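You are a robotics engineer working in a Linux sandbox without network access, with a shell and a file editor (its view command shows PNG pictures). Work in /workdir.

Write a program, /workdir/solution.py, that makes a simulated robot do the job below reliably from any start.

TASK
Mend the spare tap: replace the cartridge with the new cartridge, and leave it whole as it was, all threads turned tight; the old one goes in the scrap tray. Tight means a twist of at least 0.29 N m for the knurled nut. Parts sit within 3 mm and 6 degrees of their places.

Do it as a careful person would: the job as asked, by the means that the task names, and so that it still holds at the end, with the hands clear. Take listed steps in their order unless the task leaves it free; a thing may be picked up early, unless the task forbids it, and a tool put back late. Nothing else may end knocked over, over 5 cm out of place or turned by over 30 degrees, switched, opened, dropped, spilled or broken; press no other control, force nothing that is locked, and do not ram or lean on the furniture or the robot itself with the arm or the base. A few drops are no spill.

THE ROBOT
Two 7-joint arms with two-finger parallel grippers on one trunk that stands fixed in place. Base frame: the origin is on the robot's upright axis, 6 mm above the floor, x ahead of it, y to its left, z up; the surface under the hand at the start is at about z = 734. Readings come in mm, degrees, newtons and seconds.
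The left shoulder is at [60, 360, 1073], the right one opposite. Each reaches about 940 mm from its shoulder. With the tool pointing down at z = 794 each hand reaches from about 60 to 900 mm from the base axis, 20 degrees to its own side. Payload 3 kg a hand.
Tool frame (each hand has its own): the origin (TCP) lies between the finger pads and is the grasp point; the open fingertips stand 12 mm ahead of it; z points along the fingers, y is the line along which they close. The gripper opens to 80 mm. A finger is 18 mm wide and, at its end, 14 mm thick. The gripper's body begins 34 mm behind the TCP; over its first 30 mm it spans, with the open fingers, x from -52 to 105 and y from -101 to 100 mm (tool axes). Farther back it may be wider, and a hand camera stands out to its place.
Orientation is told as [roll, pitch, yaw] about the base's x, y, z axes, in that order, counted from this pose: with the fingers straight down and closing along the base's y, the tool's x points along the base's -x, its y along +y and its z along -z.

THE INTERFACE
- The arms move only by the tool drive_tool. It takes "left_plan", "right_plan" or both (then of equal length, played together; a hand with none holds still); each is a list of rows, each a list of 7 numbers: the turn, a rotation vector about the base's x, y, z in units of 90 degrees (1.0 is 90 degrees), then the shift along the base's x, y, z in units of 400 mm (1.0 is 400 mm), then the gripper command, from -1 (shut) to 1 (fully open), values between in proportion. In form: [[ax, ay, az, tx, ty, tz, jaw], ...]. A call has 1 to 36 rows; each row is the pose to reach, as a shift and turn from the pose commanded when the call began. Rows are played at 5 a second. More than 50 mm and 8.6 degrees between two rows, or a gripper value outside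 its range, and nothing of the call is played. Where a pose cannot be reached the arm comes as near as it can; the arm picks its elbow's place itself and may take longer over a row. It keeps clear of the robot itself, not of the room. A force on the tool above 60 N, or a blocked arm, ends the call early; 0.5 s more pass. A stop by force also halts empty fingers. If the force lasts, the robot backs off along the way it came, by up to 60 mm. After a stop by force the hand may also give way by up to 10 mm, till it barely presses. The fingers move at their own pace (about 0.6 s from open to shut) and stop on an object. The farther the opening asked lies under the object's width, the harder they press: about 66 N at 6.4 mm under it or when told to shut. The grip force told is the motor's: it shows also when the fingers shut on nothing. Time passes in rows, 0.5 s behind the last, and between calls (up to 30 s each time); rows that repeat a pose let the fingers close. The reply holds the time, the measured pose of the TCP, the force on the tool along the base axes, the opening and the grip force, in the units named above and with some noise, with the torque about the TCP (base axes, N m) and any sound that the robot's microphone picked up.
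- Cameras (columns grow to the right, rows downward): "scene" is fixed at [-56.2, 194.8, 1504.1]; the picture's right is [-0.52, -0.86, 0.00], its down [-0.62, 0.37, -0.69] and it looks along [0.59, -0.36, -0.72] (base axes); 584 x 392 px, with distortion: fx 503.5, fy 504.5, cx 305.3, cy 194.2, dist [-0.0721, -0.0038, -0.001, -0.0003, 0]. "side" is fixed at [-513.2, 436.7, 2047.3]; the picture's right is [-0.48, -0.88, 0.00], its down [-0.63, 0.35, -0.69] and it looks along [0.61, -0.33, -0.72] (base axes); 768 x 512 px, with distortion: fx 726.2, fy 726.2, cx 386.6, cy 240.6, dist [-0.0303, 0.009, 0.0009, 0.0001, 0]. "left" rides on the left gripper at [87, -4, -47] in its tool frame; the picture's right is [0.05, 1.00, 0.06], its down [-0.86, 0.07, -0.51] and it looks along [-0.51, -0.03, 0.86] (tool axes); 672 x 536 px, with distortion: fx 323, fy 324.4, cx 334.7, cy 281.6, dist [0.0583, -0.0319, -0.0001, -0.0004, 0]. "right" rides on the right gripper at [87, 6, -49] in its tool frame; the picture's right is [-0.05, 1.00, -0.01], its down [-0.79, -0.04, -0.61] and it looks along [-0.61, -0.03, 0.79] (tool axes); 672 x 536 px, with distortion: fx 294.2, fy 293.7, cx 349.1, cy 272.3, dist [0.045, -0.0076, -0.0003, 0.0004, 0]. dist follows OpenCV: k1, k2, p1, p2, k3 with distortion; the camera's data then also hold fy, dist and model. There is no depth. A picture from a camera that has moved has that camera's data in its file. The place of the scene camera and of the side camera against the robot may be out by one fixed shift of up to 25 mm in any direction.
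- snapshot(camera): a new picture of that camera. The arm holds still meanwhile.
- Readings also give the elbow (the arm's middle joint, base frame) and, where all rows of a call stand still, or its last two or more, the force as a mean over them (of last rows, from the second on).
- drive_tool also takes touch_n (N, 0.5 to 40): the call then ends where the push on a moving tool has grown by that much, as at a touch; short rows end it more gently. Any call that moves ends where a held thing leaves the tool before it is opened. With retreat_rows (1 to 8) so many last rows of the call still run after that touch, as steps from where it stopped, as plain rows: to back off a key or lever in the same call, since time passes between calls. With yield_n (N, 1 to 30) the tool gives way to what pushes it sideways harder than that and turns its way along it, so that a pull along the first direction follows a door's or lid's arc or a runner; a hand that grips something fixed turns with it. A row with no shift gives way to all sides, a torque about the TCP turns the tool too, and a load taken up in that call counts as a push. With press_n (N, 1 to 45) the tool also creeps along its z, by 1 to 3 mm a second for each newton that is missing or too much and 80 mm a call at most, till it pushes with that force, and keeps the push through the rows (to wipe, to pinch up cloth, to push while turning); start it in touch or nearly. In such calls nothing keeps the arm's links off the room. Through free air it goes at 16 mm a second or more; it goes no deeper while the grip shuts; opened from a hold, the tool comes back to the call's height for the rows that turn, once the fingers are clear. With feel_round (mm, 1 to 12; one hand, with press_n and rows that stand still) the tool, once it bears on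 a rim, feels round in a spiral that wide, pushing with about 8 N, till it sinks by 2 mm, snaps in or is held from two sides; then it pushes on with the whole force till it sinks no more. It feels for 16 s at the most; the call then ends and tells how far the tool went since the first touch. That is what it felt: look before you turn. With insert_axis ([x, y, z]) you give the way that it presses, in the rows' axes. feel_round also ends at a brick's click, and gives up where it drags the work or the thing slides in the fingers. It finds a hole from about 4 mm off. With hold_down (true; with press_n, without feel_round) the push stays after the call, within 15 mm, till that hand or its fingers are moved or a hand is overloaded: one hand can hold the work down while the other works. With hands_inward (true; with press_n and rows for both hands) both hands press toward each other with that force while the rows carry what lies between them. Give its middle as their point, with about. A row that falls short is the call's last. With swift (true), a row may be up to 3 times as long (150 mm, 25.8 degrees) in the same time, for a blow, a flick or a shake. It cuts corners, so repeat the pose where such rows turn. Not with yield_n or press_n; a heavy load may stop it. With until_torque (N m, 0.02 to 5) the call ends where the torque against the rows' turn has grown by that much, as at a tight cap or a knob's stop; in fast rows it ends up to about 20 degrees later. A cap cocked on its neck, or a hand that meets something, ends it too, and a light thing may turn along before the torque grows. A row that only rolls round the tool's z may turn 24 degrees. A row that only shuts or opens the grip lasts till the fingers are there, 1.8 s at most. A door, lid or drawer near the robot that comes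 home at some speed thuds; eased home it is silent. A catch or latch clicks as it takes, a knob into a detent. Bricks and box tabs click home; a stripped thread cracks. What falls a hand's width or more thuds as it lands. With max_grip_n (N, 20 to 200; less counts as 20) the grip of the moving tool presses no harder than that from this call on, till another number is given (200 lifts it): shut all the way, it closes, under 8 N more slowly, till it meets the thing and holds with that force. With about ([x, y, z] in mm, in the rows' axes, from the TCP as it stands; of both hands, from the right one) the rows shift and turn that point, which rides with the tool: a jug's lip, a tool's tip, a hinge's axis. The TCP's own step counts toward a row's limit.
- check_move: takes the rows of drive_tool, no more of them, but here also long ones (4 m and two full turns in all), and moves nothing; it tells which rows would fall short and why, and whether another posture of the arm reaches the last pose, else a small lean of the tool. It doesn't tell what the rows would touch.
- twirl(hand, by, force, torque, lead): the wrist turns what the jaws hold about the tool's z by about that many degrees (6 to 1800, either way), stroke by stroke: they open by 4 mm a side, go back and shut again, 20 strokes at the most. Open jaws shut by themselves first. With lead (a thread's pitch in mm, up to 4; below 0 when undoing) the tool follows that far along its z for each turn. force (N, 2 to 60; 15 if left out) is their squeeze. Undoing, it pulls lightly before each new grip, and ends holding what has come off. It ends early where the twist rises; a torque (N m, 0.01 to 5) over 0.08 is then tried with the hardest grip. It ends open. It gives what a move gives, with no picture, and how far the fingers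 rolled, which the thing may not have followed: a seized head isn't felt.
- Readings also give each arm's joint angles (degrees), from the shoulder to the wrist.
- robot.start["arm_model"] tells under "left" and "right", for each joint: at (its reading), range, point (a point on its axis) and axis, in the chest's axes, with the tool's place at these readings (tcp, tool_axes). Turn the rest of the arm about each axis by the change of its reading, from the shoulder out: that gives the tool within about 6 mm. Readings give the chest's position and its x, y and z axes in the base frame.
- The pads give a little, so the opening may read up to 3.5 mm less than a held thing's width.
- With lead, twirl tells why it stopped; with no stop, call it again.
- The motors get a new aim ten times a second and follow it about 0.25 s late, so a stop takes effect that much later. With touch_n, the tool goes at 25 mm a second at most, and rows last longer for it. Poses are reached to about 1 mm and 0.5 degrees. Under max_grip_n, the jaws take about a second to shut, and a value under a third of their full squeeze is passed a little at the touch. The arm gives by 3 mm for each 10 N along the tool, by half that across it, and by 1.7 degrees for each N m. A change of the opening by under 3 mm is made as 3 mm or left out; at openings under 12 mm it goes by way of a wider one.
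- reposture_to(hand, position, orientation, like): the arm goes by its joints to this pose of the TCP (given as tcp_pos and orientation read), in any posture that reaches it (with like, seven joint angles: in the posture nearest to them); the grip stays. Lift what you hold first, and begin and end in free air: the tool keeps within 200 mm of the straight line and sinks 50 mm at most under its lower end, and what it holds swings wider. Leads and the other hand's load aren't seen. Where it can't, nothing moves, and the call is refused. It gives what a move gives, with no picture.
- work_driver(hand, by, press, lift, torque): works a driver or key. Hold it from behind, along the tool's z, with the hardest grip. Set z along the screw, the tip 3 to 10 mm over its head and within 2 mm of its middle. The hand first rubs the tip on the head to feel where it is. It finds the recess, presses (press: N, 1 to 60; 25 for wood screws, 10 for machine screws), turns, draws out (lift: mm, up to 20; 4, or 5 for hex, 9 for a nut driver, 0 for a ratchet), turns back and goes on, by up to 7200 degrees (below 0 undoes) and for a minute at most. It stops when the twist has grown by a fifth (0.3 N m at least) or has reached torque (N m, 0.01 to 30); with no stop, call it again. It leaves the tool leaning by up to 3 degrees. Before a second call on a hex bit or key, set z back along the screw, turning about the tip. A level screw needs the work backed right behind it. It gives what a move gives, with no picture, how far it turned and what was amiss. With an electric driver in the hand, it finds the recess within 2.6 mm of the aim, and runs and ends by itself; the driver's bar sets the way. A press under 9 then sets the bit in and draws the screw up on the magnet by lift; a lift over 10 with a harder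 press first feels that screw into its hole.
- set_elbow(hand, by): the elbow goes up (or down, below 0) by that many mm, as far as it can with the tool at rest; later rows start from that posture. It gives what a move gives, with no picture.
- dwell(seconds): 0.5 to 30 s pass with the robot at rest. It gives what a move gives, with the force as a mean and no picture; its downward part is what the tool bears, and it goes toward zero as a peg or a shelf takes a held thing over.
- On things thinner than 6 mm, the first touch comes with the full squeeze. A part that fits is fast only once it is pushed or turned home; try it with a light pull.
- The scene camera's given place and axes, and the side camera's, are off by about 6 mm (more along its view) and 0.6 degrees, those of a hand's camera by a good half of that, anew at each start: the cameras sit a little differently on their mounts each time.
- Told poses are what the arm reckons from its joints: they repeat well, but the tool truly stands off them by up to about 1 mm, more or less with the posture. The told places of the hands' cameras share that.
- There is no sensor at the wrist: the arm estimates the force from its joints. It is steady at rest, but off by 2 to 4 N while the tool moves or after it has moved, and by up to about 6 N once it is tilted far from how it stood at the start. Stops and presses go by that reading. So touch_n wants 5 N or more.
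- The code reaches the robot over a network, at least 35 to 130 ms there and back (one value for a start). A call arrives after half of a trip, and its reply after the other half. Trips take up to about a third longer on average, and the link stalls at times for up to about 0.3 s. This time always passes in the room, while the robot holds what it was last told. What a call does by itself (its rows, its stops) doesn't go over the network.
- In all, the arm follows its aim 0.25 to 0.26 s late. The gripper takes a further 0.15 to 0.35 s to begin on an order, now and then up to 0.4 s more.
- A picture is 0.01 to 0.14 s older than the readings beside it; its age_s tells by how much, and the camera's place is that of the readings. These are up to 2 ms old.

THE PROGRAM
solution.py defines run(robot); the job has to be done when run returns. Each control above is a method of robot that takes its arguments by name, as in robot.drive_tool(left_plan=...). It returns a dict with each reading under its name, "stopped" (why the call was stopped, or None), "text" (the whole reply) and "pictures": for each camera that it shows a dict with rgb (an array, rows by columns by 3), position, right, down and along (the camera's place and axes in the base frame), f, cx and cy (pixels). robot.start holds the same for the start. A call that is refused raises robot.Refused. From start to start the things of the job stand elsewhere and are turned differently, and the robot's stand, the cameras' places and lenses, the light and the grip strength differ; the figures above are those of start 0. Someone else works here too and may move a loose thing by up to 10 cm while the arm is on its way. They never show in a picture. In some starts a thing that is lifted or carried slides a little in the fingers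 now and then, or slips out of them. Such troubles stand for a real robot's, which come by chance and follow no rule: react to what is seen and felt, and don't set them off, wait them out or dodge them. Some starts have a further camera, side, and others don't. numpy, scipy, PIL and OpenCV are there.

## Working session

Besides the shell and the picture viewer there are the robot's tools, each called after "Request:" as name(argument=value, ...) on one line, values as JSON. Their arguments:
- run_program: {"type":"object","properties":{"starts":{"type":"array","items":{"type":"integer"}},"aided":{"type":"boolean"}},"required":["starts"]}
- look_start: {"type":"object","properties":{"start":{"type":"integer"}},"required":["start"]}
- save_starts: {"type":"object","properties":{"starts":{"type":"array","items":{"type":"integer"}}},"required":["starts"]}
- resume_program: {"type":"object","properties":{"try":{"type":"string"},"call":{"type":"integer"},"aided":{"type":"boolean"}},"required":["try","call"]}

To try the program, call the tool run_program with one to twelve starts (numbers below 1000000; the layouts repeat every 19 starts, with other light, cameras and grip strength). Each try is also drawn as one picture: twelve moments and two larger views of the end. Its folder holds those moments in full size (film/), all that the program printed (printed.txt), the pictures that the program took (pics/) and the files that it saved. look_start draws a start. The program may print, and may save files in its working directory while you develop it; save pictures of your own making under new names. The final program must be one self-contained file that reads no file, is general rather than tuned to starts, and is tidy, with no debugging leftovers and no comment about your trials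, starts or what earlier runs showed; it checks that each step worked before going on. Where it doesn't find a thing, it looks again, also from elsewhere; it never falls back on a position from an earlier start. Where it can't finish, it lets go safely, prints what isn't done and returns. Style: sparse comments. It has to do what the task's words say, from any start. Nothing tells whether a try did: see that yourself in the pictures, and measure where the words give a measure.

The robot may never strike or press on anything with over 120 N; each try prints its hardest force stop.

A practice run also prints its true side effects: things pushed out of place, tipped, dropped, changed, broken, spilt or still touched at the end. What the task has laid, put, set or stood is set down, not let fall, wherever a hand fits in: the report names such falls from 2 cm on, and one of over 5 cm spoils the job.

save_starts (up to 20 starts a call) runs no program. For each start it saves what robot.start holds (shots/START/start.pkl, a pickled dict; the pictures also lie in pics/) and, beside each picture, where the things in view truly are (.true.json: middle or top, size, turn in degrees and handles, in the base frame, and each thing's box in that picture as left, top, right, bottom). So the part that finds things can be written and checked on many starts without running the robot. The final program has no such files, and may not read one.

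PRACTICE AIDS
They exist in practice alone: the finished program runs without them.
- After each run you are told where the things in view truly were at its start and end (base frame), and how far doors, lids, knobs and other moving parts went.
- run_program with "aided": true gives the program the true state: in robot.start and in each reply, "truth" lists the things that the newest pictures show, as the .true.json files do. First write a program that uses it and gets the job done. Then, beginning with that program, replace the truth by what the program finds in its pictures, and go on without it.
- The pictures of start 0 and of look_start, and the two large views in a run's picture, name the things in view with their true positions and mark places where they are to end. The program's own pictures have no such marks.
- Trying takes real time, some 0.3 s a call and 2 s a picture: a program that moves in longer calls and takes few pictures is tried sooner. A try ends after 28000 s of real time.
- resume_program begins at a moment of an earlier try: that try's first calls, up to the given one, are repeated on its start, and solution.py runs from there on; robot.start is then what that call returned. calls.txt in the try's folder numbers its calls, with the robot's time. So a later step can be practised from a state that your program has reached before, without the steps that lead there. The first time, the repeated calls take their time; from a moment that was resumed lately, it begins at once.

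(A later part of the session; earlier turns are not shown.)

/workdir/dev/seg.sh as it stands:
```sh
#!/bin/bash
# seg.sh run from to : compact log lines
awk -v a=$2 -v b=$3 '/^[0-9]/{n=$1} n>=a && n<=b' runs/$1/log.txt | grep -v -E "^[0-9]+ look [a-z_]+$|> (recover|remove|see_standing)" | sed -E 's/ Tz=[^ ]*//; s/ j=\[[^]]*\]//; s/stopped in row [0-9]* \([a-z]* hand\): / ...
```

Request:
run_program(starts=[33,34,35,36,37,38,39,40,41,42,43,44], aided=true)

```text
start 33: the program ran to its end; ended at 668 s after 416 calls; force stops 0; side effects: none; picture: runs/024_start33/film.png
truly, at the start (base frame, mm): new cartridge middle [574.0, 56.0, 770.0], turned -49.0 degrees; cover dome middle [488.0, -25.0, 830.0], turned -96.0 degrees; mixer handle middle [457.0, -22.0, 869.0], turned -96.0 degrees; scrap top [493.0, -172.0, 738.0], turned -82.0 degrees; pink soap bottle middle [610.0, -340.0, 783.0], turned -108.0 degrees; green soap bottle middle [602.0, -439.0, 783.0], turned -64.0 degrees; pink pump head middle [497.0, -374.0, 745.0], turned -124.0 degrees; palm brush middle [400.0, -317.0, 771.0], turned -90.0 degrees; scrap tray middle [493.0, -172.0, 746.0], turned -82.0 degrees; cream gift box right inner wall middle [478.0, 290.0, 735.0], turned to 0.0 degrees (shut 90.0, open 0.0); cream gift box right back ear middle [557.0, 368.0, 735.0], turned to 0.0 degrees (shut 90.0, open 0.0); cream gift box right wall top middle [476.0, 322.0, 735.0], turned to 0.0 degrees (shut 90.0, open 0.0); spare tap leaflet middle [797.0, -27.0, 867.0], turned -113.0 degrees; cream gift box right outer wall middle [474.0, 354.0, 735.0], turned to -0.0 degrees (shut 90.0, open 0.0); cream gift box right lid wing middle [643.0, 385.0, 735.0], turned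 to 0.0 degrees (shut 90.0, open 0.0)
truly, at the end (base frame, mm): new cartridge middle [486.0, -25.0, 833.0], turned -95.0 degrees; cover dome middle [488.0, -25.0, 830.0], turned -100.0 degrees; mixer handle middle [457.0, -22.0, 869.0], turned -96.0 degrees; cartridge middle [490.0, -170.0, 774.0], turned -92.0 degrees; scrap top [493.0, -172.0, 738.0], turned -82.0 degrees; drip grid middle [396.0, -575.0, 745.0], turned -103.0 degrees; cream gift box left front ear middle [375.0, 586.0, 735.0], turned to -0.0 degrees (shut 90.0, open 0.0); cream gift box front wall middle [381.0, 471.0, 735.0], turned to 0.0 degrees (shut 90.0, open 0.0); cream gift box left outer wall middle [458.0, 599.0, 735.0], turned to -0.0 degrees (shut 90.0, open 0.0); cream gift box middle [466.0, 477.0, 735.0], turned -86.0 degrees; cream gift box left wall top middle [456.0, 631.0, 735.0], turned to 0.0 degrees (shut 90.0, open 0.0)
truly, parts that move: cream gift box right inner wall turns from 90 (shut) to 0 (open) degrees: 0 at the start, 0 to 0 on the way, 0 at the end; cream gift box right back ear turns from 90 (shut) to 0 (open) degrees: 0 at the start, 0 to 0 on the way, 0 at the end; cream gift box right wall top turns from 90 (shut) to 0 (open) degrees: 0 at the start, 0 to 0 on the way, 0 at the end; cream gift box right outer wall turns from 90 (shut) to 0 (open) degrees: -0 at the start, -0 to -0 on the way, -0 at the end; cream gift box right lid wing turns from 90 (shut) to 0 (open) degrees: 0 at the start, 0 to 0 on the way, 0 at the end; cream gift box right front ear turns from 90 (shut) to 0 (open) degrees: -0 at the start, -0 to -0 on the way, -0 at the end; cream gift box front wall turns from 90 (shut) to 0 (open) degrees: 0 at the start, 0 to 0 on the way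, 0 at the end; cream gift box back wall turns from 90 (shut) to 0 (open) degrees: -0 at the start, -0 to -0 on the way, -0 at the end
The tap is mended.
calls 416 t 668.2 cpu 50

start 34: the program ran to its end; ended at 678 s after 403 calls; force stops 0; side effects: none; picture: runs/024_start34/film.png
truly, at the start (base frame, mm): new cartridge middle [537.0, 101.0, 769.0], turned 77.0 degrees; cover dome middle [468.0, 35.0, 833.0], turned -89.0 degrees; mixer handle middle [436.0, 34.0, 874.0], turned -89.0 degrees; scrap top [493.0, -90.0, 736.0], turned -102.0 degrees; pink soap bottle middle [646.0, -282.0, 781.0], turned -81.0 degrees; palm brush middle [505.0, -261.0, 768.0], turned -77.0 degrees; green soap bottle middle [579.0, -379.0, 781.0], turned -73.0 degrees; scrap tray middle [493.0, -90.0, 744.0], turned -102.0 degrees; pink pump head middle [479.0, -325.0, 742.0], turned -100.0 degrees; cream gift box right lid wing middle [503.0, 316.0, 733.0], turned to 0.0 degrees (shut 90.0, open 0.0); spare tap leaflet middle [770.0, 94.0, 864.0], turned -94.0 degrees; cream gift box right back ear middle [421.0, 346.0, 733.0], turned to 0.0 degrees (shut 90.0, open 0.0)
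truly, at the end (base frame, mm): new cartridge middle [467.0, 34.0, 836.0], turned -89.0 degrees; cover dome middle [468.0, 35.0, 833.0], turned -89.0 degrees; mixer handle middle [436.0, 34.0, 874.0], turned -89.0 degrees; cartridge middle [492.0, -89.0, 773.0], turned -89.0 degrees; scrap top [493.0, -90.0, 736.0], turned -102.0 degrees; cream gift box front wall middle [324.0, 526.0, 733.0], turned to 0.0 degrees (shut 90.0, open 0.0); drip grid middle [421.0, -497.0, 742.0], turned -92.0 degrees; cream gift box middle [399.0, 486.0, 733.0], turned -118.0 degrees; cream gift box left front ear middle [378.0, 627.0, 733.0], turned to -0.0 degrees (shut 90.0, open 0.0); cream gift box right front ear middle [272.0, 424.0, 733.0], turned to -0.0 degrees (shut 90.0, open 0.0); cream gift box left outer wall middle [456.0, 595.0, 733.0], turned to -0.0 degrees (shut 90.0, open 0.0); cream gift box right outer wall middle [343.0, 378.0, 733.0], turned to -0.0 degrees (shut 90.0, open 0.0); cream gift box left wall top middle [471.0, 624.0, 733.0], turned to 0.0 degrees (shut 90.0, open 0.0)
truly, parts that move: cream gift box right lid wing turns from 90 (shut) to 0 (open) degrees: 0 at the start, 0 to 0 on the way, 0 at the end; cream gift box right back ear turns from 90 (shut) to 0 (open) degrees: 0 at the start, 0 to 0 on the way, 0 at the end; cream gift box right inner wall turns from 90 (shut) to 0 (open) degrees: 0 at the start, 0 to 0 on the way, 0 at the end; cream gift box right wall top turns from 90 (shut) to 0 (open) degrees: 0 at the start, 0 to 0 on the way, 0 at the end; cream gift box right outer wall turns from 90 (shut) to 0 (open) degrees: -0 at the start, -0 to -0 on the way, -0 at the end; cream gift box lid turns from 90 (shut) to 0 (open) degrees: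 -0 at the start, -0 to -0 on the way, -0 at the end; cream gift box back wall turns from 90 (shut) to 0 (open) degrees: -0 at the start, -0 to -0 on the way, -0 at the end; cream gift box tuck flap turns from 90 (shut) to 0 (open) degrees: -0 at the start, -0 to -0 on the way, -0 at the end
The tap is mended.
calls 403 t 677.5 cpu 64

start 35: the program ran to its end; ended at 611 s after 365 calls; force stops 0; side effects: none; picture: runs/024_start35/film.png
truly, at the start (base frame, mm): new cartridge middle [398.0, 258.0, 787.0], turned 142.0 degrees; cover dome middle [454.0, 110.0, 851.0], turned -83.0 degrees; mixer handle middle [422.0, 106.0, 892.0], turned -83.0 degrees; scrap top [512.0, -29.0, 753.0], turned -97.0 degrees; scrap tray middle [512.0, -29.0, 761.0], turned -97.0 degrees; palm brush middle [504.0, -184.0, 783.0], turned -33.0 degrees; pink pump head middle [551.0, -244.0, 760.0], turned -88.0 degrees; pink soap bottle middle [670.0, -184.0, 798.0], turned -109.0 degrees; spare tap leaflet middle [693.0, 237.0, 882.0], turned -82.0 degrees; green soap bottle middle [657.0, -270.0, 798.0], turned -65.0 degrees
truly, at the end (base frame, mm): new cartridge middle [453.0, 110.0, 854.0], turned -84.0 degrees; cover dome middle [454.0, 110.0, 851.0], turned -83.0 degrees; mixer handle middle [422.0, 106.0, 892.0], turned -83.0 degrees; cartridge middle [510.0, -28.0, 791.0], turned -82.0 degrees; scrap top [512.0, -29.0, 753.0], turned -97.0 degrees; cream gift box right front ear middle [368.0, 530.0, 750.0], turned to -0.0 degrees (shut 90.0, open 0.0); cream gift box front wall middle [303.0, 625.0, 750.0], turned to 0.0 degrees (shut 90.0, open 0.0); cream gift box right outer wall middle [442.0, 571.0, 750.0], turned to -0.0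 degrees (shut 90.0, open 0.0); cream gift box right wall top middle [460.0, 544.0, 750.0], turned to 0.0 degrees (shut 90.0, open 0.0); cream gift box middle [374.0, 673.0, 750.0], turned -56.0 degrees; cream gift box right inner wall middle [478.0, 518.0, 750.0], turned to 0.0 degrees (shut 90.0, open 0.0); drip grid middle [495.0, -515.0, 759.0], turned -108.0 degrees
truly, parts that move: cream gift box right inner wall turns from 90 (shut) to 0 (open) degrees: 0 at the start, 0 to 0 on the way, 0 at the end; cream gift box right front ear turns from 90 (shut) to 0 (open) degrees: -0 at the start, -0 to -0 on the way, -0 at the end; cream gift box right wall top turns from 90 (shut) to 0 (open) degrees: 0 at the start, 0 to 0 on the way, 0 at the end; cream gift box right outer wall turns from 90 (shut) to 0 (open) degrees: -0 at the start, -0 to -0 on the way, -0 at the end; cream gift box front wall turns from 90 (shut) to 0 (open) degrees: 0 at the start, 0 to 0 on the way, 0 at the end; cream gift box right back ear turns from 90 (shut) to 0 (open) degrees: 0 at the start, 0 to 0 on the way, 0 at the end
The tap is mended.
calls 365 t 610.6 cpu 41

start 36: the program ran to its end; ended at 696 s after 439 calls; force stops 0; side effects: none; picture: runs/024_start36/film.png
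truly, at the start (base frame, mm): new cartridge middle [572.0, 162.0, 783.0], turned -83.0 degrees; cover dome middle [575.0, -39.0, 852.0], turned -92.0 degrees; mixer handle middle [540.0, -38.0, 896.0], turned -92.0 degrees; scrap top [608.0, -187.0, 747.0], turned -87.0 degrees; cream gift box right back ear middle [623.0, 280.0, 744.0], turned to 0.0 degrees (shut 90.0, open 0.0); cream gift box right lid wing middle [710.0, 279.0, 744.0], turned to 0.0 degrees (shut 90.0, open 0.0); palm brush middle [505.0, -391.0, 777.0], turned -89.0 degrees; cream gift box right wall top middle [535.0, 252.0, 744.0], turned to 0.0 degrees (shut 90.0, open 0.0); cream gift box right inner wall middle [530.0, 220.0, 744.0], turned to 0.0 degrees (shut 90.0, open 0.0); cream gift box right outer wall middle [539.0, 284.0, 744.0], turned to -0.0 degrees (shut 90.0, open 0.0); scrap tray middle [608.0, -187.0, 755.0], turned -87.0 degrees; cream gift box back wall middle [641.0, 393.0, 744.0], turned to -0.0 degrees (shut 90.0, open 0.0); cream gift box lid middle [724.0, 381.0, 744.0], turned to -0.0 degrees (shut 90.0, open 0.0); cream gift box middle [556.0, 405.0, 744.0], turned -98.0 degrees; cream gift box right front ear middle [457.0, 303.0, 744.0], turned to -0.0 degrees (shut 90.0, open 0.0); cream gift box tuck flap middle [804.0, 370.0, 744.0], turned to -0.0 degrees (shut 90.0, open 0.0)
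truly, at the end (base frame, mm): new cartridge middle [574.0, -39.0, 855.0], turned -91.0 degrees; cover dome middle [575.0, -39.0, 852.0], turned -92.0 degrees; mixer handle middle [540.0, -38.0, 896.0], turned -92.0 degrees; cartridge middle [599.0, -184.0, 787.0], turned 113.0 degrees; scrap top [609.0, -188.0, 747.0], turned -87.0 degrees; cream gift box left front ear middle [489.0, 531.0, 744.0], turned to -0.0 degrees (shut 90.0, open 0.0); palm brush middle [505.0, -391.0, 777.0], turned -89.0 degrees; drip grid middle [503.0, -609.0, 755.0], turned -80.0 degrees; cream gift box front wall middle [472.0, 417.0, 744.0], turned to 0.0 degrees (shut 90.0, open 0.0)
truly, parts that move: cream gift box right back ear turns from 90 (shut) to 0 (open) degrees: 0 at the start, 0 to 0 on the way, 0 at the end; cream gift box right lid wing turns from 90 (shut) to 0 (open) degrees: 0 at the start, 0 to 0 on the way, 0 at the end; cream gift box right wall top turns from 90 (shut) to 0 (open) degrees: 0 at the start, 0 to 0 on the way, 0 at the end; cream gift box right inner wall turns from 90 (shut) to 0 (open) degrees: 0 at the start, 0 to 0 on the way, 0 at the end; cream gift box right outer wall turns from 90 (shut) to 0 (open) degrees: -0 at the start, -0 to -0 on the way, -0 at the end; cream gift box back wall turns from 90 (shut) to 0 (open) degrees: -0 at the start, -0 to -0 on the way, -0 at the end; cream gift box lid turns from 90 (shut) to 0 (open) degrees: -0 at the start, -0 to -0 on the way, -0 at the end; cream gift box right front ear turns from 90 (shut) to 0 (open) degrees: -0 at the start, -0 to -0 on the way, -0 at the end
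The tap is mended.
calls 439 t 695.7 cpu 38

start 37: the program ran to its end; ended at 793 s after 422 calls; force stops 0; side effects: none; picture: runs/024_start37/film.png
truly, at the start (base frame, mm): new cartridge middle [433.0, 328.0, 771.0], turned 89.0 degrees; cover dome middle [431.0, 106.0, 832.0], turned -83.0 degrees; mixer handle middle [401.0, 102.0, 870.0], turned -83.0 degrees; scrap top [491.0, -49.0, 739.0], turned -78.0 degrees; scrap tray middle [491.0, -49.0, 748.0], turned -78.0 degrees; palm brush middle [422.0, -242.0, 770.0], turned -116.0 degrees; cream gift box right lid wing middle [478.0, 437.0, 736.0], turned to 0.0 degrees (shut 90.0, open 0.0); cream gift box right back ear middle [400.0, 475.0, 736.0], turned to 0.0 degrees (shut 90.0, open 0.0); pink pump head middle [537.0, -231.0, 746.0], turned -74.0 degrees; pink soap bottle middle [636.0, -190.0, 784.0], turned -68.0 degrees; cream gift box lid middle [535.0, 523.0, 736.0], turned to -0.0 degrees (shut 90.0, open 0.0); cream gift box right wall top middle [308.0, 490.0, 736.0], turned to 0.0 degrees (shut 90.0, open 0.0); cream gift box right inner wall middle [290.0, 463.0, 736.0], turned to 0.0 degrees (shut 90.0, open 0.0); cream gift box right outer wall middle [326.0, 516.0, 736.0], turned to -0.0 degrees (shut 90.0, open 0.0); cream gift box back wall middle [465.0, 570.0, 736.0], turned to -0.0 degrees (shut 90.0, open 0.0); cream gift box tuck flap middle [601.0, 478.0, 736.0], turned to -0.0 degrees (shut 90.0, open 0.0)
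truly, at the end (base frame, mm): new cartridge middle [430.0, 106.0, 834.0], turned -86.0 degrees; cover dome middle [431.0, 106.0, 832.0], turned -106.0 degrees; mixer handle middle [401.0, 104.0, 870.0], turned -86.0 degrees; cartridge middle [490.0, -49.0, 775.0], turned -84.0 degrees; scrap top [491.0, -49.0, 739.0], turned -78.0 degrees; cream gift box right outer wall middle [326.0, 516.0, 736.0], turned to -0.0 degrees (shut 90.0, open 0.0); cream gift box right wall top middle [308.0, 490.0, 736.0], turned to 0.0 degrees (shut 90.0, open 0.0); cream gift box right front ear middle [260.0, 570.0, 736.0], turned to -0.0 degrees (shut 90.0, open 0.0); cream gift box right inner wall middle [290.0, 463.0, 736.0], turned to 0.0 degrees (shut 90.0, open 0.0); cream gift box right back ear middle [400.0, 475.0, 736.0], turned to 0.0 degrees (shut 90.0, open 0.0); cream gift box middle [395.0, 618.0, 736.0], turned -124.0 degrees; cream gift box front wall middle [324.0, 666.0, 736.0], turned to 0.0 degrees (shut 90.0, open 0.0); cream gift box back wall middle [465.0, 570.0, 736.0], turned to -0.0 degrees (shut 90.0, open 0.0); drip grid middle [475.0, -433.0, 746.0], turned -83.0 degrees
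truly, parts that move: cream gift box right lid wing turns from 90 (shut) to 0 (open) degrees: 0 at the start, 0 to 0 on the way, 0 at the end; cream gift box right back ear turns from 90 (shut) to 0 (open) degrees: 0 at the start, 0 to 0 on the way, 0 at the end; cream gift box lid turns from 90 (shut) to 0 (open) degrees: -0 at the start, -0 to -0 on the way, -0 at the end; cream gift box right wall top turns from 90 (shut) to 0 (open) degrees: 0 at the start, 0 to 0 on the way, 0 at the end; cream gift box right inner wall turns from 90 (shut) to 0 (open) degrees: 0 at the start, 0 to 0 on the way, 0 at the end; cream gift box right outer wall turns from 90 (shut) to 0 (open) degrees: -0 at the start, -0 to -0 on the way, -0 at the end; cream gift box back wall turns from 90 (shut) to 0 (open) degrees: -0 at the start, -0 to -0 on the way, -0 at the end; cream gift box tuck flap turns from 90 (shut) to 0 (open) degrees: -0 at the start, -0 to -0 on the way, -0 at the end
The tap is mended.
calls 422 t 793.0 cpu 113

start 38: the program ran to its end; ended at 587 s after 353 calls; force stops 0; side effects: none; picture: runs/024_start38/film.png
truly, at the start (base frame, mm): new cartridge middle [444.0, 91.0, 773.0], turned 89.0 degrees; cover dome middle [448.0, -40.0, 838.0], turned -83.0 degrees; mixer handle middle [415.0, -44.0, 879.0], turned -83.0 degrees; scrap top [497.0, -175.0, 738.0], turned -88.0 degrees; palm brush middle [410.0, -367.0, 769.0], turned -88.0 degrees; spare tap leaflet middle [698.0, 37.0, 867.0], turned -65.0 degrees; scrap tray middle [497.0, -175.0, 746.0], turned -88.0 degrees; pink soap bottle middle [646.0, -333.0, 783.0], turned -78.0 degrees; pink pump head middle [542.0, -385.0, 745.0], turned -64.0 degrees; green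 soap bottle middle [613.0, -425.0, 783.0], turned -81.0 degrees; cream gift box right lid wing middle [494.0, 356.0, 736.0], turned to 0.0 degrees (shut 90.0, open 0.0); cream gift box right back ear middle [410.0, 334.0, 736.0], turned to 0.0 degrees (shut 90.0, open 0.0); cream gift box right inner wall middle [335.0, 253.0, 736.0], turned to 0.0 degrees (shut 90.0, open 0.0)
truly, at the end (base frame, mm): new cartridge middle [446.0, -41.0, 840.0], turned -84.0 degrees; cover dome middle [448.0, -40.0, 838.0], turned -84.0 degrees; mixer handle middle [415.0, -44.0, 879.0], turned -83.0 degrees; cartridge middle [494.0, -176.0, 777.0], turned -82.0 degrees; scrap top [497.0, -175.0, 738.0], turned -88.0 degrees; palm brush middle [410.0, -367.0, 769.0], turned -88.0 degrees; drip grid middle [461.0, -584.0, 746.0], turned -55.0 degrees
truly, parts that move: cream gift box right lid wing turns from 90 (shut) to 0 (open) degrees: 0 at the start, 0 to 0 on the way, 0 at the end; cream gift box right back ear turns from 90 (shut) to 0 (open) degrees: 0 at the start, 0 to 0 on the way, 0 at the end; cream gift box right inner wall turns from 90 (shut) to 0 (open) degrees: 0 at the start, 0 to 0 on the way, 0 at the end; cream gift box back wall turns from 90 (shut) to 0 (open) degrees: -0 at the start, -0 to -0 on the way, -0 at the end; cream gift box lid turns from 90 (shut) to 0 (open) degrees: -0 at the start, -0 to -0 on the way, -0 at the end; cream gift box tuck flap turns from 90 (shut) to 0 (open) degrees: -0 at the start, -0 to -0 on the way, -0 at the end; cream gift box right wall top turns from 90 (shut) to 0 (open) degrees: 0 at the start, 0 to 0 on the way, 0 at the end; cream gift box right outer wall turns from 90 (shut) to 0 (open) degrees: -0 at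 the start, -0 to -0 on the way, -0 at the end
The tap is mended.
calls 353 t 586.8 cpu 42

start 39: the program ran to its end; ended at 665 s after 383 calls; force stops 0; side effects: none; picture: runs/024_start39/film.png
truly, at the start (base frame, mm): new cartridge middle [724.0, 85.0, 770.0], turned -28.0 degrees; cover dome middle [601.0, 1.0, 835.0], turned -91.0 degrees; mixer handle middle [568.0, 1.0, 876.0], turned -91.0 degrees; scrap top [630.0, -127.0, 735.0], turned -79.0 degrees; cream gift box right inner wall middle [611.0, 312.0, 733.0], turned to 0.0 degrees (shut 90.0, open 0.0); cream gift box right wall top middle [601.0, 342.0, 733.0], turned to 0.0 degrees (shut 90.0, open 0.0); cream gift box right front ear middle [508.0, 353.0, 733.0], turned to -0.0 degrees (shut 90.0, open 0.0); cream gift box right outer wall middle [590.0, 372.0, 733.0], turned to -0.0 degrees (shut 90.0, open 0.0); pink soap bottle middle [691.0, -336.0, 781.0], turned -65.0 degrees; palm brush middle [580.0, -333.0, 767.0], turned -131.0 degrees; cream gift box right back ear middle [668.0, 406.0, 733.0], turned to 0.0 degrees (shut 90.0, open 0.0); cream gift box front wall middle [471.0, 462.0, 733.0], turned to 0.0 degrees (shut 90.0, open 0.0); green soap bottle middle [760.0, -404.0, 781.0], turned -109.0 degrees; cream gift box middle [552.0, 489.0, 733.0], turned -72.0 degrees; pink pump head middle [591.0, -437.0, 742.0], turned -85.0 degrees; cream gift box back wall middle [633.0, 516.0, 733.0], turned to -0.0 degrees (shut 90.0, open 0.0)
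truly, at the end (base frame, mm): new cartridge middle [599.0, 1.0, 837.0], turned -95.0 degrees; cover dome middle [601.0, 1.0, 835.0], turned -92.0 degrees; mixer handle middle [568.0, 3.0, 876.0], turned -94.0 degrees; cartridge middle [628.0, -127.0, 774.0], turned -113.0 degrees; scrap top [630.0, -127.0, 735.0], turned -79.0 degrees; cream gift box left front ear middle [435.0, 571.0, 733.0], turned to -0.0 degrees (shut 90.0, open 0.0); cream gift box front wall middle [471.0, 462.0, 733.0], turned to 0.0 degrees (shut 90.0, open 0.0)
truly, parts that move: cream gift box right inner wall turns from 90 (shut) to 0 (open) degrees: 0 at the start, 0 to 0 on the way, 0 at the end; cream gift box right wall top turns from 90 (shut) to 0 (open) degrees: 0 at the start, 0 to 0 on the way, 0 at the end; cream gift box right front ear turns from 90 (shut) to 0 (open) degrees: -0 at the start, -0 to -0 on the way, -0 at the end; cream gift box right outer wall turns from 90 (shut) to 0 (open) degrees: -0 at the start, -0 to -0 on the way, -0 at the end; cream gift box right back ear turns from 90 (shut) to 0 (open) degrees: 0 at the start, 0 to 0 on the way, 0 at the end; cream gift box front wall turns from 90 (shut) to 0 (open) degrees: 0 at the start, 0 to 0 on the way, 0 at the end; cream gift box back wall turns from 90 (shut) to 0 (open) degrees: -0 at the start, -0 to -0 on the way, -0 at the end; cream gift box right lid wing turns from 90 (shut) to 0 (open) degrees: 0 at the start, 0 to 0 on the way, 0 at the end
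The tap is mended.
calls 383 t 665.4 cpu 51

start 40: the program ran to its end; ended at 616 s after 357 calls; force stops 0; side effects: none; picture: runs/024_start40/film.png
truly, at the start (base frame, mm): new cartridge middle [627.0, 93.0, 771.0], turned 101.0 degrees; cover dome middle [506.0, 62.0, 839.0], turned -94.0 degrees; mixer handle middle [472.0, 65.0, 881.0], turned -94.0 degrees; scrap top [536.0, -85.0, 736.0], turned -84.0 degrees; pink soap bottle middle [605.0, -248.0, 781.0], turned -110.0 degrees; palm brush middle [396.0, -270.0, 767.0], turned -101.0 degrees; scrap tray middle [536.0, -85.0, 744.0], turned -84.0 degrees; cream gift box right inner wall middle [560.0, 339.0, 733.0], turned to 0.0 degrees (shut 90.0, open 0.0); cream gift box right wall top middle [552.0, 370.0, 733.0], turned to 0.0 degrees (shut 90.0, open 0.0); cream gift box right front ear middle [460.0, 387.0, 733.0], turned to -0.0 degrees (shut 90.0, open 0.0); cream gift box right outer wall middle [543.0, 401.0, 733.0], turned to -0.0 degrees (shut 90.0, open 0.0); green soap bottle middle [664.0, -347.0, 781.0], turned -119.0 degrees; pink pump head middle [505.0, -386.0, 743.0], turned -66.0 degrees; cream gift box right back ear middle [622.0, 431.0, 733.0], turned to 0.0 degrees (shut 90.0, open 0.0); cream gift box front wall middle [429.0, 497.0, 733.0], turned to 0.0 degrees (shut 90.0, open 0.0); cream gift box middle [511.0, 520.0, 733.0], turned -75.0 degrees
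truly, at the end (base frame, mm): new cartridge middle [505.0, 62.0, 841.0], turned -95.0 degrees; cover dome middle [506.0, 62.0, 839.0], turned -94.0 degrees; mixer handle middle [472.0, 65.0, 881.0], turned -94.0 degrees; cartridge middle [535.0, -84.0, 775.0], turned -98.0 degrees; scrap top [536.0, -85.0, 736.0], turned -84.0 degrees; drip grid middle [417.0, -556.0, 744.0], turned -120.0 degrees; cream gift box left front ear middle [400.0, 609.0, 733.0], turned to -0.0 degrees (shut 90.0, open 0.0); cream gift box front wall middle [429.0, 497.0, 733.0], turned to 0.0 degrees (shut 90.0, open 0.0)
truly, parts that move: cream gift box right inner wall turns from 90 (shut) to 0 (open) degrees: 0 at the start, 0 to 0 on the way, 0 at the end; cream gift box right wall top turns from 90 (shut) to 0 (open) degrees: 0 at the start, 0 to 0 on the way, 0 at the end; cream gift box right front ear turns from 90 (shut) to 0 (open) degrees: -0 at the start, -0 to -0 on the way, -0 at the end; cream gift box right outer wall turns from 90 (shut) to 0 (open) degrees: -0 at the start, -0 to -0 on the way, -0 at the end; cream gift box right back ear turns from 90 (shut) to 0 (open) degrees: 0 at the start, 0 to 0 on the way, 0 at the end; cream gift box front wall turns from 90 (shut) to 0 (open) degrees: 0 at the start, 0 to 0 on the way, 0 at the end; cream gift box right lid wing turns from 90 (shut) to 0 (open) degrees: 0 at the start, 0 to 0 on the way, 0 at the end; cream gift box back wall turns from 90 (shut) to 0 (open) degrees: -0 at the start, -0 to -0 on the way, -0 at the end
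The tap is mended.
calls 357 t 616.4 cpu 32

start 41: the program ran to its end; ended at 794 s after 463 calls; force stops 0; side effects: none; picture: runs/024_start41/film.png
truly, at the start (base frame, mm): new cartridge middle [363.0, -65.0, 768.0], turned 7.0 degrees; cover dome middle [516.0, -79.0, 833.0], turned -93.0 degrees; mixer handle middle [483.0, -78.0, 874.0], turned -93.0 degrees; scrap top [543.0, -220.0, 734.0], turned -90.0 degrees; cream gift box right back ear middle [562.0, 268.0, 731.0], turned to 0.0 degrees (shut 90.0, open 0.0); cream gift box right lid wing middle [649.0, 262.0, 731.0], turned to 0.0 degrees (shut 90.0, open 0.0); cream gift box right inner wall middle [466.0, 213.0, 731.0], turned to 0.0 degrees (shut 90.0, open 0.0); cream gift box right wall top middle [472.0, 245.0, 731.0], turned to 0.0 degrees (shut 90.0, open 0.0); palm brush middle [514.0, -384.0, 765.0], turned -106.0 degrees; cream gift box right outer wall middle [478.0, 276.0, 731.0], turned to -0.0 degrees (shut 90.0, open 0.0); scrap tray middle [543.0, -220.0, 742.0], turned -90.0 degrees; pink soap bottle middle [587.0, -437.0, 779.0], turned -49.0 degrees; spare tap leaflet middle [746.0, -67.0, 863.0], turned -95.0 degrees; cream gift box back wall middle [586.0, 380.0, 731.0], turned to -0.0 degrees (shut 90.0, open 0.0); cream gift box lid middle [668.0, 364.0, 731.0], turned to -0.0 degrees (shut 90.0, open 0.0); cream gift box middle [502.0, 397.0, 731.0], turned -101.0 degrees
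truly, at the end (base frame, mm): new cartridge middle [515.0, -79.0, 835.0], turned -94.0 degrees; cover dome middle [516.0, -79.0, 833.0], turned -92.0 degrees; mixer handle middle [483.0, -77.0, 874.0], turned -93.0 degrees; cartridge middle [540.0, -217.0, 772.0], turned -94.0 degrees; scrap top [543.0, -220.0, 734.0], turned -90.0 degrees; cream gift box left front ear middle [442.0, 526.0, 731.0], turned to -0.0 degrees (shut 90.0, open 0.0); pink pump head middle [479.0, -524.0, 741.0], turned -90.0 degrees; cream gift box front wall middle [419.0, 413.0, 731.0], turned to 0.0 degrees (shut 90.0, open 0.0)
truly, parts that move: cream gift box right back ear turns from 90 (shut) to 0 (open) degrees: 0 at the start, 0 to 0 on the way, 0 at the end; cream gift box right lid wing turns from 90 (shut) to 0 (open) degrees: 0 at the start, 0 to 0 on the way, 0 at the end; cream gift box right inner wall turns from 90 (shut) to 0 (open) degrees: 0 at the start, 0 to 0 on the way, 0 at the end; cream gift box right wall top turns from 90 (shut) to 0 (open) degrees: 0 at the start, 0 to 0 on the way, 0 at the end; cream gift box right outer wall turns from 90 (shut) to 0 (open) degrees: -0 at the start, -0 to -0 on the way, -0 at the end; cream gift box back wall turns from 90 (shut) to 0 (open) degrees: -0 at the start, -0 to -0 on the way, -0 at the end; cream gift box lid turns from 90 (shut) to 0 (open) degrees: -0 at the start, -0 to -0 on the way, -0 at the end; cream gift box tuck flap turns from 90 (shut) to 0 (open) degrees: -0 at the start, -0 to -0 on the way, -0 at the end
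The tap is mended.
calls 463 t 793.7 cpu 64

start 42: the program ran to its end; ended at 1017 s after 723 calls; force stops 0; side effects: none; picture: runs/024_start42/film.png
truly, at the start (base frame, mm): new cartridge middle [545.0, 134.0, 776.0], turned 140.0 degrees; cover dome middle [484.0, 20.0, 839.0], turned -93.0 degrees; mixer handle middle [452.0, 22.0, 879.0], turned -93.0 degrees; scrap top [501.0, -143.0, 743.0], turned -86.0 degrees; pink soap bottle middle [624.0, -304.0, 788.0], turned -88.0 degrees; scrap tray middle [501.0, -143.0, 751.0], turned -86.0 degrees; palm brush middle [475.0, -293.0, 776.0], turned -131.0 degrees; green soap bottle middle [651.0, -405.0, 788.0], turned -88.0 degrees; spare tap leaflet middle [810.0, 36.0, 871.0], turned -88.0 degrees; pink pump head middle [496.0, -410.0, 749.0], turned -101.0 degrees
truly, at the end (base frame, mm): new cartridge middle [483.0, 21.0, 857.0], turned -98.0 degrees; thrust ring middle [399.0, -108.0, 743.0], turned -89.0 degrees; knurled nut middle [373.0, 108.0, 756.0], turned 135.0 degrees; cover dome middle [580.0, -18.0, 762.0], turned -147.0 degrees; mixer handle middle [435.0, 161.0, 755.0], turned -147.0 degrees; cartridge middle [499.0, -142.0, 780.0], turned -89.0 degrees; scrap top [501.0, -143.0, 743.0], turned -86.0 degrees; cream gift box right front ear middle [372.0, 523.0, 740.0], turned to -0.0 degrees (shut 90.0, open 0.0); drip grid middle [417.0, -519.0, 749.0], turned -88.0 degrees; cream gift box front wall middle [422.0, 626.0, 740.0], turned to 0.0 degrees (shut 90.0, open 0.0); cream gift box right outer wall middle [444.0, 479.0, 740.0], turned to -0.0 degrees (shut 90.0, open 0.0); cream gift box right wall top middle [429.0, 450.0, 740.0], turned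 to 0.0 degrees (shut 90.0, open 0.0); cream gift box right inner wall middle [415.0, 421.0, 740.0], turned to 0.0 degrees (shut 90.0, open 0.0); cream gift box middle [498.0, 589.0, 740.0], turned -116.0 degrees
truly, parts that move: cream gift box right inner wall turns from 90 (shut) to 0 (open) degrees: 0 at the start, 0 to 0 on the way, 0 at the end; cream gift box right wall top turns from 90 (shut) to 0 (open) degrees: 0 at the start, 0 to 0 on the way, 0 at the end; cream gift box right back ear turns from 90 (shut) to 0 (open) degrees: 0 at the start, 0 to 0 on the way, 0 at the end; cream gift box right outer wall turns from 90 (shut) to 0 (open) degrees: -0 at the start, -0 to -0 on the way, -0 at the end; cream gift box right lid wing turns from 90 (shut) to 0 (open) degrees: 0 at the start, 0 to 0 on the way, 0 at the end; cream gift box right front ear turns from 90 (shut) to 0 (open) degrees: -0 at the start, -0 to -0 on the way, -0 at the end; cream gift box lid turns from 90 (shut) to 0 (open) degrees: -0 at the start, -0 to -0 on the way, -0 at the end; cream gift box back wall turns from 90 (shut) to 0 (open) degrees: -0 at the start, -0 to -0 on the way, -0 at the end
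Not done: fit the new cartridge
calls 723 t 1016.7 cpu 118

start 43: the program ran to its end; ended at 570 s after 330 calls; force stops 0; side effects: none; picture: runs/024_start43/film.png
truly, at the start (base frame, mm): new cartridge middle [503.0, 185.0, 772.0], turned -9.0 degrees; cover dome middle [419.0, 48.0, 836.0], turned -85.0 degrees; mixer handle middle [387.0, 45.0, 877.0], turned -85.0 degrees; scrap top [475.0, -96.0, 738.0], turned -99.0 degrees; spare tap leaflet middle [679.0, 128.0, 866.0], turned -82.0 degrees; cream gift box right inner wall middle [310.0, 385.0, 735.0], turned to 0.0 degrees (shut 90.0, open 0.0); cream gift box right back ear middle [389.0, 462.0, 735.0], turned to 0.0 degrees (shut 90.0, open 0.0); cream gift box right lid wing middle [474.0, 480.0, 735.0], turned to 0.0 degrees (shut 90.0, open 0.0); pink soap bottle middle [580.0, -252.0, 783.0], turned -90.0 degrees; cream gift box right wall top middle [308.0, 417.0, 735.0], turned to 0.0 degrees (shut 90.0, open 0.0); cream gift box right outer wall middle [305.0, 449.0, 735.0], turned to -0.0 degrees (shut 90.0, open 0.0); green soap bottle middle [635.0, -364.0, 783.0], turned -92.0 degrees; scrap tray middle [475.0, -96.0, 746.0], turned -99.0 degrees
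truly, at the end (base frame, mm): new cartridge middle [418.0, 48.0, 838.0], turned -85.0 degrees; cover dome middle [419.0, 48.0, 836.0], turned -85.0 degrees; mixer handle middle [387.0, 46.0, 877.0], turned -85.0 degrees; cartridge middle [473.0, -96.0, 776.0], turned -91.0 degrees; scrap top [475.0, -96.0, 738.0], turned -99.0 degrees; cream gift box middle [297.0, 571.0, 735.0], turned -86.0 degrees; cream gift box back wall middle [383.0, 577.0, 735.0], turned to -0.0 degrees (shut 90.0, open 0.0); cream gift box right outer wall middle [305.0, 449.0, 735.0], turned to -0.0 degrees (shut 90.0, open 0.0); drip grid middle [421.0, -478.0, 745.0], turned -87.0 degrees; cream gift box right back ear middle [389.0, 462.0, 735.0], turned to 0.0 degrees (shut 90.0, open 0.0); cream gift box front wall middle [212.0, 565.0, 735.0], turned to 0.0 degrees (shut 90.0, open 0.0); cream gift box right wall top middle [308.0, 417.0, 735.0], turned to 0.0 degrees (shut 90.0, open 0.0); cream gift box right front ear middle [221.0, 451.0, 735.0], turned to -0.0 degrees (shut 90.0, open 0.0); cream gift box lid middle [466.0, 583.0, 735.0], turned to -0.0 degrees (shut 90.0, open 0.0); cream gift box right inner wall middle [310.0, 385.0, 735.0], turned to 0.0 degrees (shut 90.0, open 0.0); cream gift box right lid wing middle [474.0, 480.0, 735.0], turned to 0.0 degrees (shut 90.0, open 0.0)
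truly, parts that move: cream gift box right inner wall turns from 90 (shut) to 0 (open) degrees: 0 at the start, 0 to 0 on the way, 0 at the end; cream gift box right back ear turns from 90 (shut) to 0 (open) degrees: 0 at the start, 0 to 0 on the way, 0 at the end; cream gift box right lid wing turns from 90 (shut) to 0 (open) degrees: 0 at the start, 0 to 0 on the way, 0 at the end; cream gift box right wall top turns from 90 (shut) to 0 (open) degrees: 0 at the start, 0 to 0 on the way, 0 at the end; cream gift box right outer wall turns from 90 (shut) to 0 (open) degrees: -0 at the start, -0 to -0 on the way, -0 at the end; cream gift box right front ear turns from 90 (shut) to 0 (open) degrees: -0 at the start, -0 to -0 on the way, -0 at the end; cream gift box back wall turns from 90 (shut) to 0 (open) degrees: -0 at the start, -0 to -0 on the way, -0 at the end; cream gift box lid turns from 90 (shut) to 0 (open) degrees: -0 at the start, -0 to -0 on the way, -0 at the end
The tap is mended.
calls 330 t 569.5 cpu 46

start 44: the program ran to its end; ended at 613 s after 364 calls; force stops 0; side effects: none; picture: runs/024_start44/film.png
truly, at the start (base frame, mm): new cartridge middle [348.0, 27.0, 783.0], turned -114.0 degrees; cover dome middle [457.0, -40.0, 852.0], turned -86.0 degrees; mixer handle middle [422.0, -43.0, 896.0], turned -86.0 degrees; scrap top [492.0, -177.0, 746.0], turned -82.0 degrees; spare tap leaflet middle [658.0, 15.0, 875.0], turned -82.0 degrees; pink soap bottle middle [645.0, -335.0, 791.0], turned -94.0 degrees; green soap bottle middle [657.0, -441.0, 791.0], turned -82.0 degrees; palm brush middle [485.0, -363.0, 779.0], turned -44.0 degrees; cream gift box right inner wall middle [416.0, 287.0, 744.0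], turned to 0.0 degrees (shut 90.0, open 0.0); scrap tray middle [492.0, -177.0, 755.0], turned -82.0 degrees; pink pump head middle [494.0, -463.0, 753.0], turned -136.0 degrees; cream gift box right back ear middle [470.0, 383.0, 744.0], turned to 0.0 degrees (shut 90.0, open 0.0); cream gift box right wall top middle [405.0, 317.0, 744.0], turned to 0.0 degrees (shut 90.0, open 0.0); cream gift box right lid wing middle [547.0, 424.0, 744.0], turned to 0.0 degrees (shut 90.0, open 0.0); cream gift box right outer wall middle [393.0, 347.0, 744.0], turned to -0.0 degrees (shut 90.0, open 0.0)
truly, at the end (base frame, mm): new cartridge middle [455.0, -41.0, 854.0], turned -87.0 degrees; cover dome middle [457.0, -40.0, 852.0], turned -86.0 degrees; mixer handle middle [422.0, -41.0, 896.0], turned -89.0 degrees; cartridge middle [490.0, -177.0, 787.0], turned -81.0 degrees; scrap top [492.0, -177.0, 746.0], turned -82.0 degrees; cream gift box left outer wall middle [308.0, 577.0, 744.0], turned to -0.0 degrees (shut 90.0, open 0.0); cream gift box left wall top middle [297.0, 607.0, 744.0], turned to 0.0 degrees (shut 90.0, open 0.0); cream gift box middle [351.0, 462.0, 744.0], turned -70.0 degrees; cream gift box left back ear middle [390.0, 599.0, 744.0], turned to 0.0 degrees (shut 90.0, open 0.0); cream gift box left front ear middle [232.0, 540.0, 744.0], turned to -0.0 degrees (shut 90.0, open 0.0); cream gift box left inner wall middle [286.0, 637.0, 744.0], turned to 0.0 degrees (shut 90.0, open 0.0); cream gift box back wall middle [431.0, 492.0, 744.0], turned to -0.0 degrees (shut 90.0, open 0.0); cream gift box front wall middle [271.0, 432.0, 744.0], turned to 0.0 degrees (shut 90.0, open 0.0); drip grid middle [439.0, -657.0, 753.0], turned -61.0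 degrees; pink pump head middle [494.0, -463.0, 753.0], turned -136.0 degrees; cream gift box left lid wing middle [475.0, 618.0, 744.0], turned to 0.0 degrees (shut 90.0, open 0.0)
truly, parts that move: cream gift box right inner wall turns from 90 (shut) to 0 (open) degrees: 0 at the start, 0 to 0 on the way, 0 at the end; cream gift box right back ear turns from 90 (shut) to 0 (open) degrees: 0 at the start, 0 to 0 on the way, 0 at the end; cream gift box right wall top turns from 90 (shut) to 0 (open) degrees: 0 at the start, 0 to 0 on the way, 0 at the end; cream gift box right lid wing turns from 90 (shut) to 0 (open) degrees: 0 at the start, 0 to 0 on the way, 0 at the end; cream gift box right outer wall turns from 90 (shut) to 0 (open) degrees: -0 at the start, -0 to -0 on the way, -0 at the end; cream gift box right front ear turns from 90 (shut) to 0 (open) degrees: -0 at the start, -0 to -0 on the way, -0 at the end; cream gift box back wall turns from 90 (shut) to 0 (open) degrees: -0 at the start, -0 to -0 on the way, -0 at the end; cream gift box front wall turns from 90 (shut) to 0 (open) degrees: 0 at the start, 0 to 0 on the way, 0 at the end
The tap is mended.
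calls 364 t 612.7 cpu 34
```

```bash
cd /workdir; python3 dev/ev.py runs/024_* | cut -c1-170; grep -h "nut is tight" runs/024_*/log.txt | awk '{printf "%s ", $7}'; echo; grep -n -m3 "> pick" runs/024_start42/log.txt; grep -E "find_tap|measure_hold" runs/024_start42/log.txt | grep ">" | head -14 | cut -c1-170
```

```text
== runs/024_start33
235 !! put_on ('it slipped out of the fingers')
263 find(1) nut = <[519,102,735] y0 s0.62> TRUE [520,103,751] y-165 t0
== runs/024_start34
181 !! put_on ('it slipped out of the fingers')
210 find(1) new = <[551,124,749] y-86 t90 s0.50> TRUE [550,163,748] y-87 t90
235 shifted new TRUE [386,-21,769] y-163 t0
== runs/024_start35
== runs/024_start36
398 shifted old TRUE [510,-141,783] y125 t0
421 !! park None ('the left arm was stopped on its way')
== runs/024_start37
325 find(1) dome = <[330,182,734] y0 s0.31> TRUE [331,182,757] y-67 t0
356 !! put_on ('it slipped out of the fingers')
380 find(1) handle = <[411,210,734] y-66 s0.31> TRUE [399,239,751] y-66 t0
== runs/024_start38
== runs/024_start39
== runs/024_start40
== runs/024_start41
243 !! put_on ('it slipped out of the fingers')
272 find(1) nut = <[437,39,754] y-37 t90 s0.48> TRUE [451,28,754] y-38 t90
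298 shifted nut TRUE [423,-215,754] y-149 t90
305 find(1) nut = <[438,-205,754] y-149 t90 s0.45> TRUE [423,-215,754] y-149 t90
324 shifted nut TRUE [433,-207,748] y51 t0
326 !! find nut ('the left arm was stopped on its way') TRUE [433,-207,748] y51 t0
== runs/024_start42
127 !! take_off nut ('it slipped out of the fingers') TRUE [484,20,841] y119 t0
265 !! put_on ('it did not go on')
357 !! put_on ('it did not go on')
== runs/024_start43
== runs/024_start44
0.62 1.28 1.03 0.81 0.75 0.75 0.90 1.15 1.38 1.33 1.09 
256:  > pick  new cartridge =  
379:  > pick  new cartridge =  
497:  > pick  new cartridge =  
  > find_tap  [483.1, 20.3, 860.8] = True <[483.5, 20.1, 738.5] y-3.2 s0.00> scale 0.971 mount [ 0.81  0.44 -0.04 -0.05 -0.16 -0.11]
  > measure_hold  =  handle<[0.7, -0.3, -17.6] y0.2 s0.38>
  > measure_hold  =  handle<[0.9, -0.1, -18.0] y0.3 s0.38>
  > measure_hold  =  dome<[0.5, -0.3, -46.6] y-0.1 s0.48>
  > measure_hold  =  dome<[0.6, -0.3, -46.2] y-0.1 s0.50>
  > measure_hold  =  nut<[1.2, -0.4, -30.8] y-157.6 s0.58>
  > measure_hold  =  nut<[0.8, -0.5, -31.0] y-157.6 s0.63>
  > measure_hold  =  ring<[0.8, -0.1, -14.1] y0.0 s0.56>
  > measure_hold  =  ring<[0.5, -0.3, -13.6] y0.0 s0.53>
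  > measure_hold  =  old cartridge<[-0.1, -0.6, -63.5] y0.3 s0.30>
  > measure_hold  =  old cartridge<[0.4, -0.6, -61.7] y0.1 s0.30>
  > measure_hold  =  new cartridge<[0.4, -0.3, -65.0] y89.9 s0.38>
  > measure_hold  =  new cartridge<[0.1, -0.6, -64.4] y91.6 s0.39>
  > measure_hold  =  new cartridge<[0.3, -0.7, -64.7] y82.2 s0.38>
```

```bash
cd /workdir && dev/seg.sh 024_start42 120 132 190; echo ....; dev/seg.sh 024_start42 205 240 190
```

```text
120 l regrip p=[483.3,20.3,852.9] o=[-0.1,0.1,154.5] F=[1.1,-0.2,0.6] w=59.8 g=0
121 l clamp p=[483.5,20.8,852.9] o=[-0.2,0.1,154.3] F=[0.8,-0.3,0.4] w=45.5 g=37 nut:[484,20,840] y-124 t0
122 l unscrew p=[483.5,20.8,852.9] o=[-0.2,0.1,154.3] F=[3.4,-2.8,-9.6] w=45.5 g=37
123 l unscrew p=[483.6,20.1,853.2] o=[-0.2,0.1,-125.7] F=[4.9,-2.9,-9.1] w=45.5 g=37 nut:[484,20,840] y-44 t0
124 l unscrew p=[483.9,20.1,853.4] o=[-0.2,0.1,-45.7] F=[6.7,-4.6,-10.1] w=45.5 g=38 nut:[484,20,841] y36 t0
125 l unscrew p=[483.0,20.4,857.8] o=[-0.2,0.0,34.3] F=[2.1,-0.2,-1.4] w=45.5 g=37 nut:[483,20,845] y116 t0
126 l unscrew p=[483.2,20.3,861.7] o=[-0.2,0.0,34.2] F=[1.5,0.2,-1.0] w=45.5 g=37 nut:[483,20,849] y116 t1
127 l take_off p=[483.2,20.6,880.6] o=[-0.3,0.0,34.2] F=[1.3,0.3,0.2] w=23.1 g=0 the held thing left the tool nut:[484,20,841] y119 t0
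 !! take_off nut <[483.5,20.1,818.4] y-3.2 s0.48> Mishap('it slipped out of the fingers')
 PRINT Trying to take off the nut: it slipped out of the fingers.
128 l recover p=[483.2,20.7,880.6] o=[-0.3,0.0,34.2] F=[1.4,0.2,0.4] w=38.1 g=0 ring:[484,21,845] y-3 t0 old:[482,21,842] y-3 t0
129 l recover p=[483.2,20.8,920.4] o=[-0.3,0.0,34.2] F=[0.9,0.3,0.8] w=38.1 g=0
130 l on_tap p=[482.9,20.8,923.6] o=[-0.3,0.0,34.2] F=[0.9,0.5,1.7] w=38.1 g=0
131 l on_tap p=[484.0,20.2,923.6] o=[0.1,-0.2,-3.1] F=[1.9,0.5,0.1] w=38.1 g=0
132 l on_tap p=[483.1,20.2,903.2] o=[0.1,-0.3,-2.9] F=[2.0,-0.1,0.5] w=38.1 g=0
....
205 l grasp p=[544.4,133.0,803.1] o=[0.2,0.3,143.1] F=[1.0,0.5,1.5] w=30.8 g=0
206 l clamp p=[544.5,133.0,803.1] o=[0.2,0.3,143.1] F=[1.1,0.6,1.5] w=8.8 g=37 new:[545,134,776] y-127 t0
207 l pick p=[544.5,132.6,832.6] o=[0.2,0.3,143.0] F=[1.5,-0.1,-0.7] w=8.8 g=37 new:[545,134,806] y-127 t0
 > pick new = 
208 l put_on p=[544.1,132.8,906.6] o=[0.2,0.3,143.1] F=[1.8,0.5,-0.3] w=8.8 g=37 new:[545,134,880] y-127 t0
209 l put_on p=[483.4,19.5,906.6] o=[0.0,0.3,-93.4] F=[1.6,0.1,-0.5] w=8.8 g=37 new:[482,19,880] y-3 t0
210 look measure_hold new:[482,20,879] y-3 t0
 > measure_hold = new<[0.4,-0.3,-65.0] y89.9 s0.38>
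211 l put_on p=[483.7,20.6,899.0] o=[0.0,0.3,-92.9] F=[0.8,-0.8,-0.7] w=8.8 g=37 new:[482,21,872] y-3 t0
212 l put_on p=[484.2,19.5,899.1] o=[0.2,-0.1,-93.0] F=[2.1,-0.2,0.2] w=8.8 g=37 new:[483,19,872] y-3 t0
213 l put_on p=[483.0,20.0,898.9] o=[0.2,-0.1,-93.0] F=[1.9,-0.4,-0.3] w=8.8 g=37 new:[482,20,872] y-3 t0
214 l put_on p=[484.7,20.5,898.6] o=[-0.3,0.1,-93.0] F=[1.5,-1.1,-0.5] w=8.8 g=37 new:[483,20,872] y-3 t0
215 l put_on p=[484.9,20.5,889.5] o=[-0.3,0.1,-93.0] F=[1.3,0.5,2.1] w=8.8 g=37 TOUCH new:[483,20,862] y-3 t0
 > measure_hold = new<[0.1,-0.6,-64.4] y91.6 s0.39>
217 l put_on p=[484.8,20.5,892.5] o=[0.1,-0.1,-93.0] F=[1.6,0.3,0.1] w=8.8 g=37 new:[483,20,865] y-3 t0
218 l put_on p=[483.9,20.7,892.0] o=[0.1,-0.1,-97.4] F=[0.7,-0.8,0.9] w=8.8 g=37 new:[482,21,865] y-7 t0
219 l put_on p=[484.5,20.5,884.4] o=[0.1,0.0,-97.4] F=[1.6,0.4,0.3] w=8.8 g=37 TOUCH new:[483,20,857] y-7 t0
 > measure_hold = new<[0.3,-0.7,-64.7] y82.2 s0.38>
221 l put_on p=[483.5,20.8,884.7] o=[0.2,-0.2,-97.3] F=[3.1,-1.9,-6.5] w=8.8 g=37 new:[482,21,858] y-7 t0
222 l put_on p=[483.8,19.8,887.2] o=[-0.1,0.4,-82.8] F=[-0.8,2.9,-3.6] w=8.8 g=37 new:[482,20,860] y7 t0
223 l put_on p=[484.7,19.1,885.6] o=[0.0,0.1,-82.6] F=[1.0,0.9,0.3] w=8.8 g=37 TOUCH new:[483,19,859] y7 t1
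 > measure_hold = new<[-0.6,-0.8,-64.4] y86.7 s0.36>
225 l put_on p=[483.7,19.3,885.8] o=[0.0,0.0,-82.6] F=[3.7,-0.5,-6.4] w=8.8 g=37 new:[482,19,859] y7 t1
226 l put_on p=[484.5,19.3,887.4] o=[-0.4,-0.1,-90.1] F=[0.9,2.1,-3.0] w=8.8 g=37 new:[483,20,860] y0 t1
227 l put_on p=[485.1,19.0,885.1] o=[-0.4,-0.3,-90.2] F=[1.2,0.3,-2.2] w=8.8 g=37 TOUCH new:[483,19,858] y0 t2
 > measure_hold = new<[-0.5,-0.8,-64.8] y83.1 s0.37>
229 l put_on p=[484.3,19.1,886.3] o=[0.1,-0.1,-90.2] F=[0.5,-1.1,-6.6] w=8.8 g=37 new:[482,20,860] y0 t1
230 l put_on p=[483.7,19.2,888.2] o=[0.3,-0.2,-86.2] F=[3.1,-0.9,-4.4] w=8.8 g=37 new:[482,19,861] y4 t1
231 l put_on p=[484.2,18.6,884.3] o=[0.3,0.0,-86.3] F=[1.6,0.4,-1.0] w=8.8 g=37 TOUCH new:[482,19,857] y4 t1
 > measure_hold = new<[-0.7,-0.9,-64.4] y88.3 s0.37>
233 l put_on p=[483.4,19.2,884.7] o=[0.1,-0.1,-86.2] F=[4.3,-1.5,-7.2] w=8.8 g=37 new:[482,19,858] y4 t1
234 l put_on p=[482.4,20.0,885.9] o=[0.3,-0.6,-91.3] F=[3.8,-5.6,-6.3] w=8.8 g=37 new:[481,20,859] y-1 t1
235 l put_on p=[483.8,20.1,883.6] o=[0.1,-0.2,-91.4] F=[3.0,-3.0,-1.0] w=8.8 g=37 TOUCH new:[482,20,857] y-1 t1
 > measure_hold = new<[-0.2,-0.4,-64.1] y92.7 s0.36>
237 l put_on p=[482.8,20.5,884.0] o=[0.3,-0.5,-91.4] F=[3.8,-4.4,-8.2] w=8.8 g=36 new:[482,21,857] y-1 t1
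238 l put_on p=[483.1,19.4,884.9] o=[-0.1,0.4,-95.4] F=[1.9,0.0,-6.4] w=8.8 g=37 new:[482,20,858] y-5 t1
239 l put_on p=[484.8,18.4,883.9] o=[-0.1,0.5,-95.5] F=[1.3,0.0,-1.2] w=8.8 g=38 TOUCH new:[483,19,857] y-6 t2
 > measure_hold = new<[-0.0,-1.0,-64.9] y82.1 s0.37>
```

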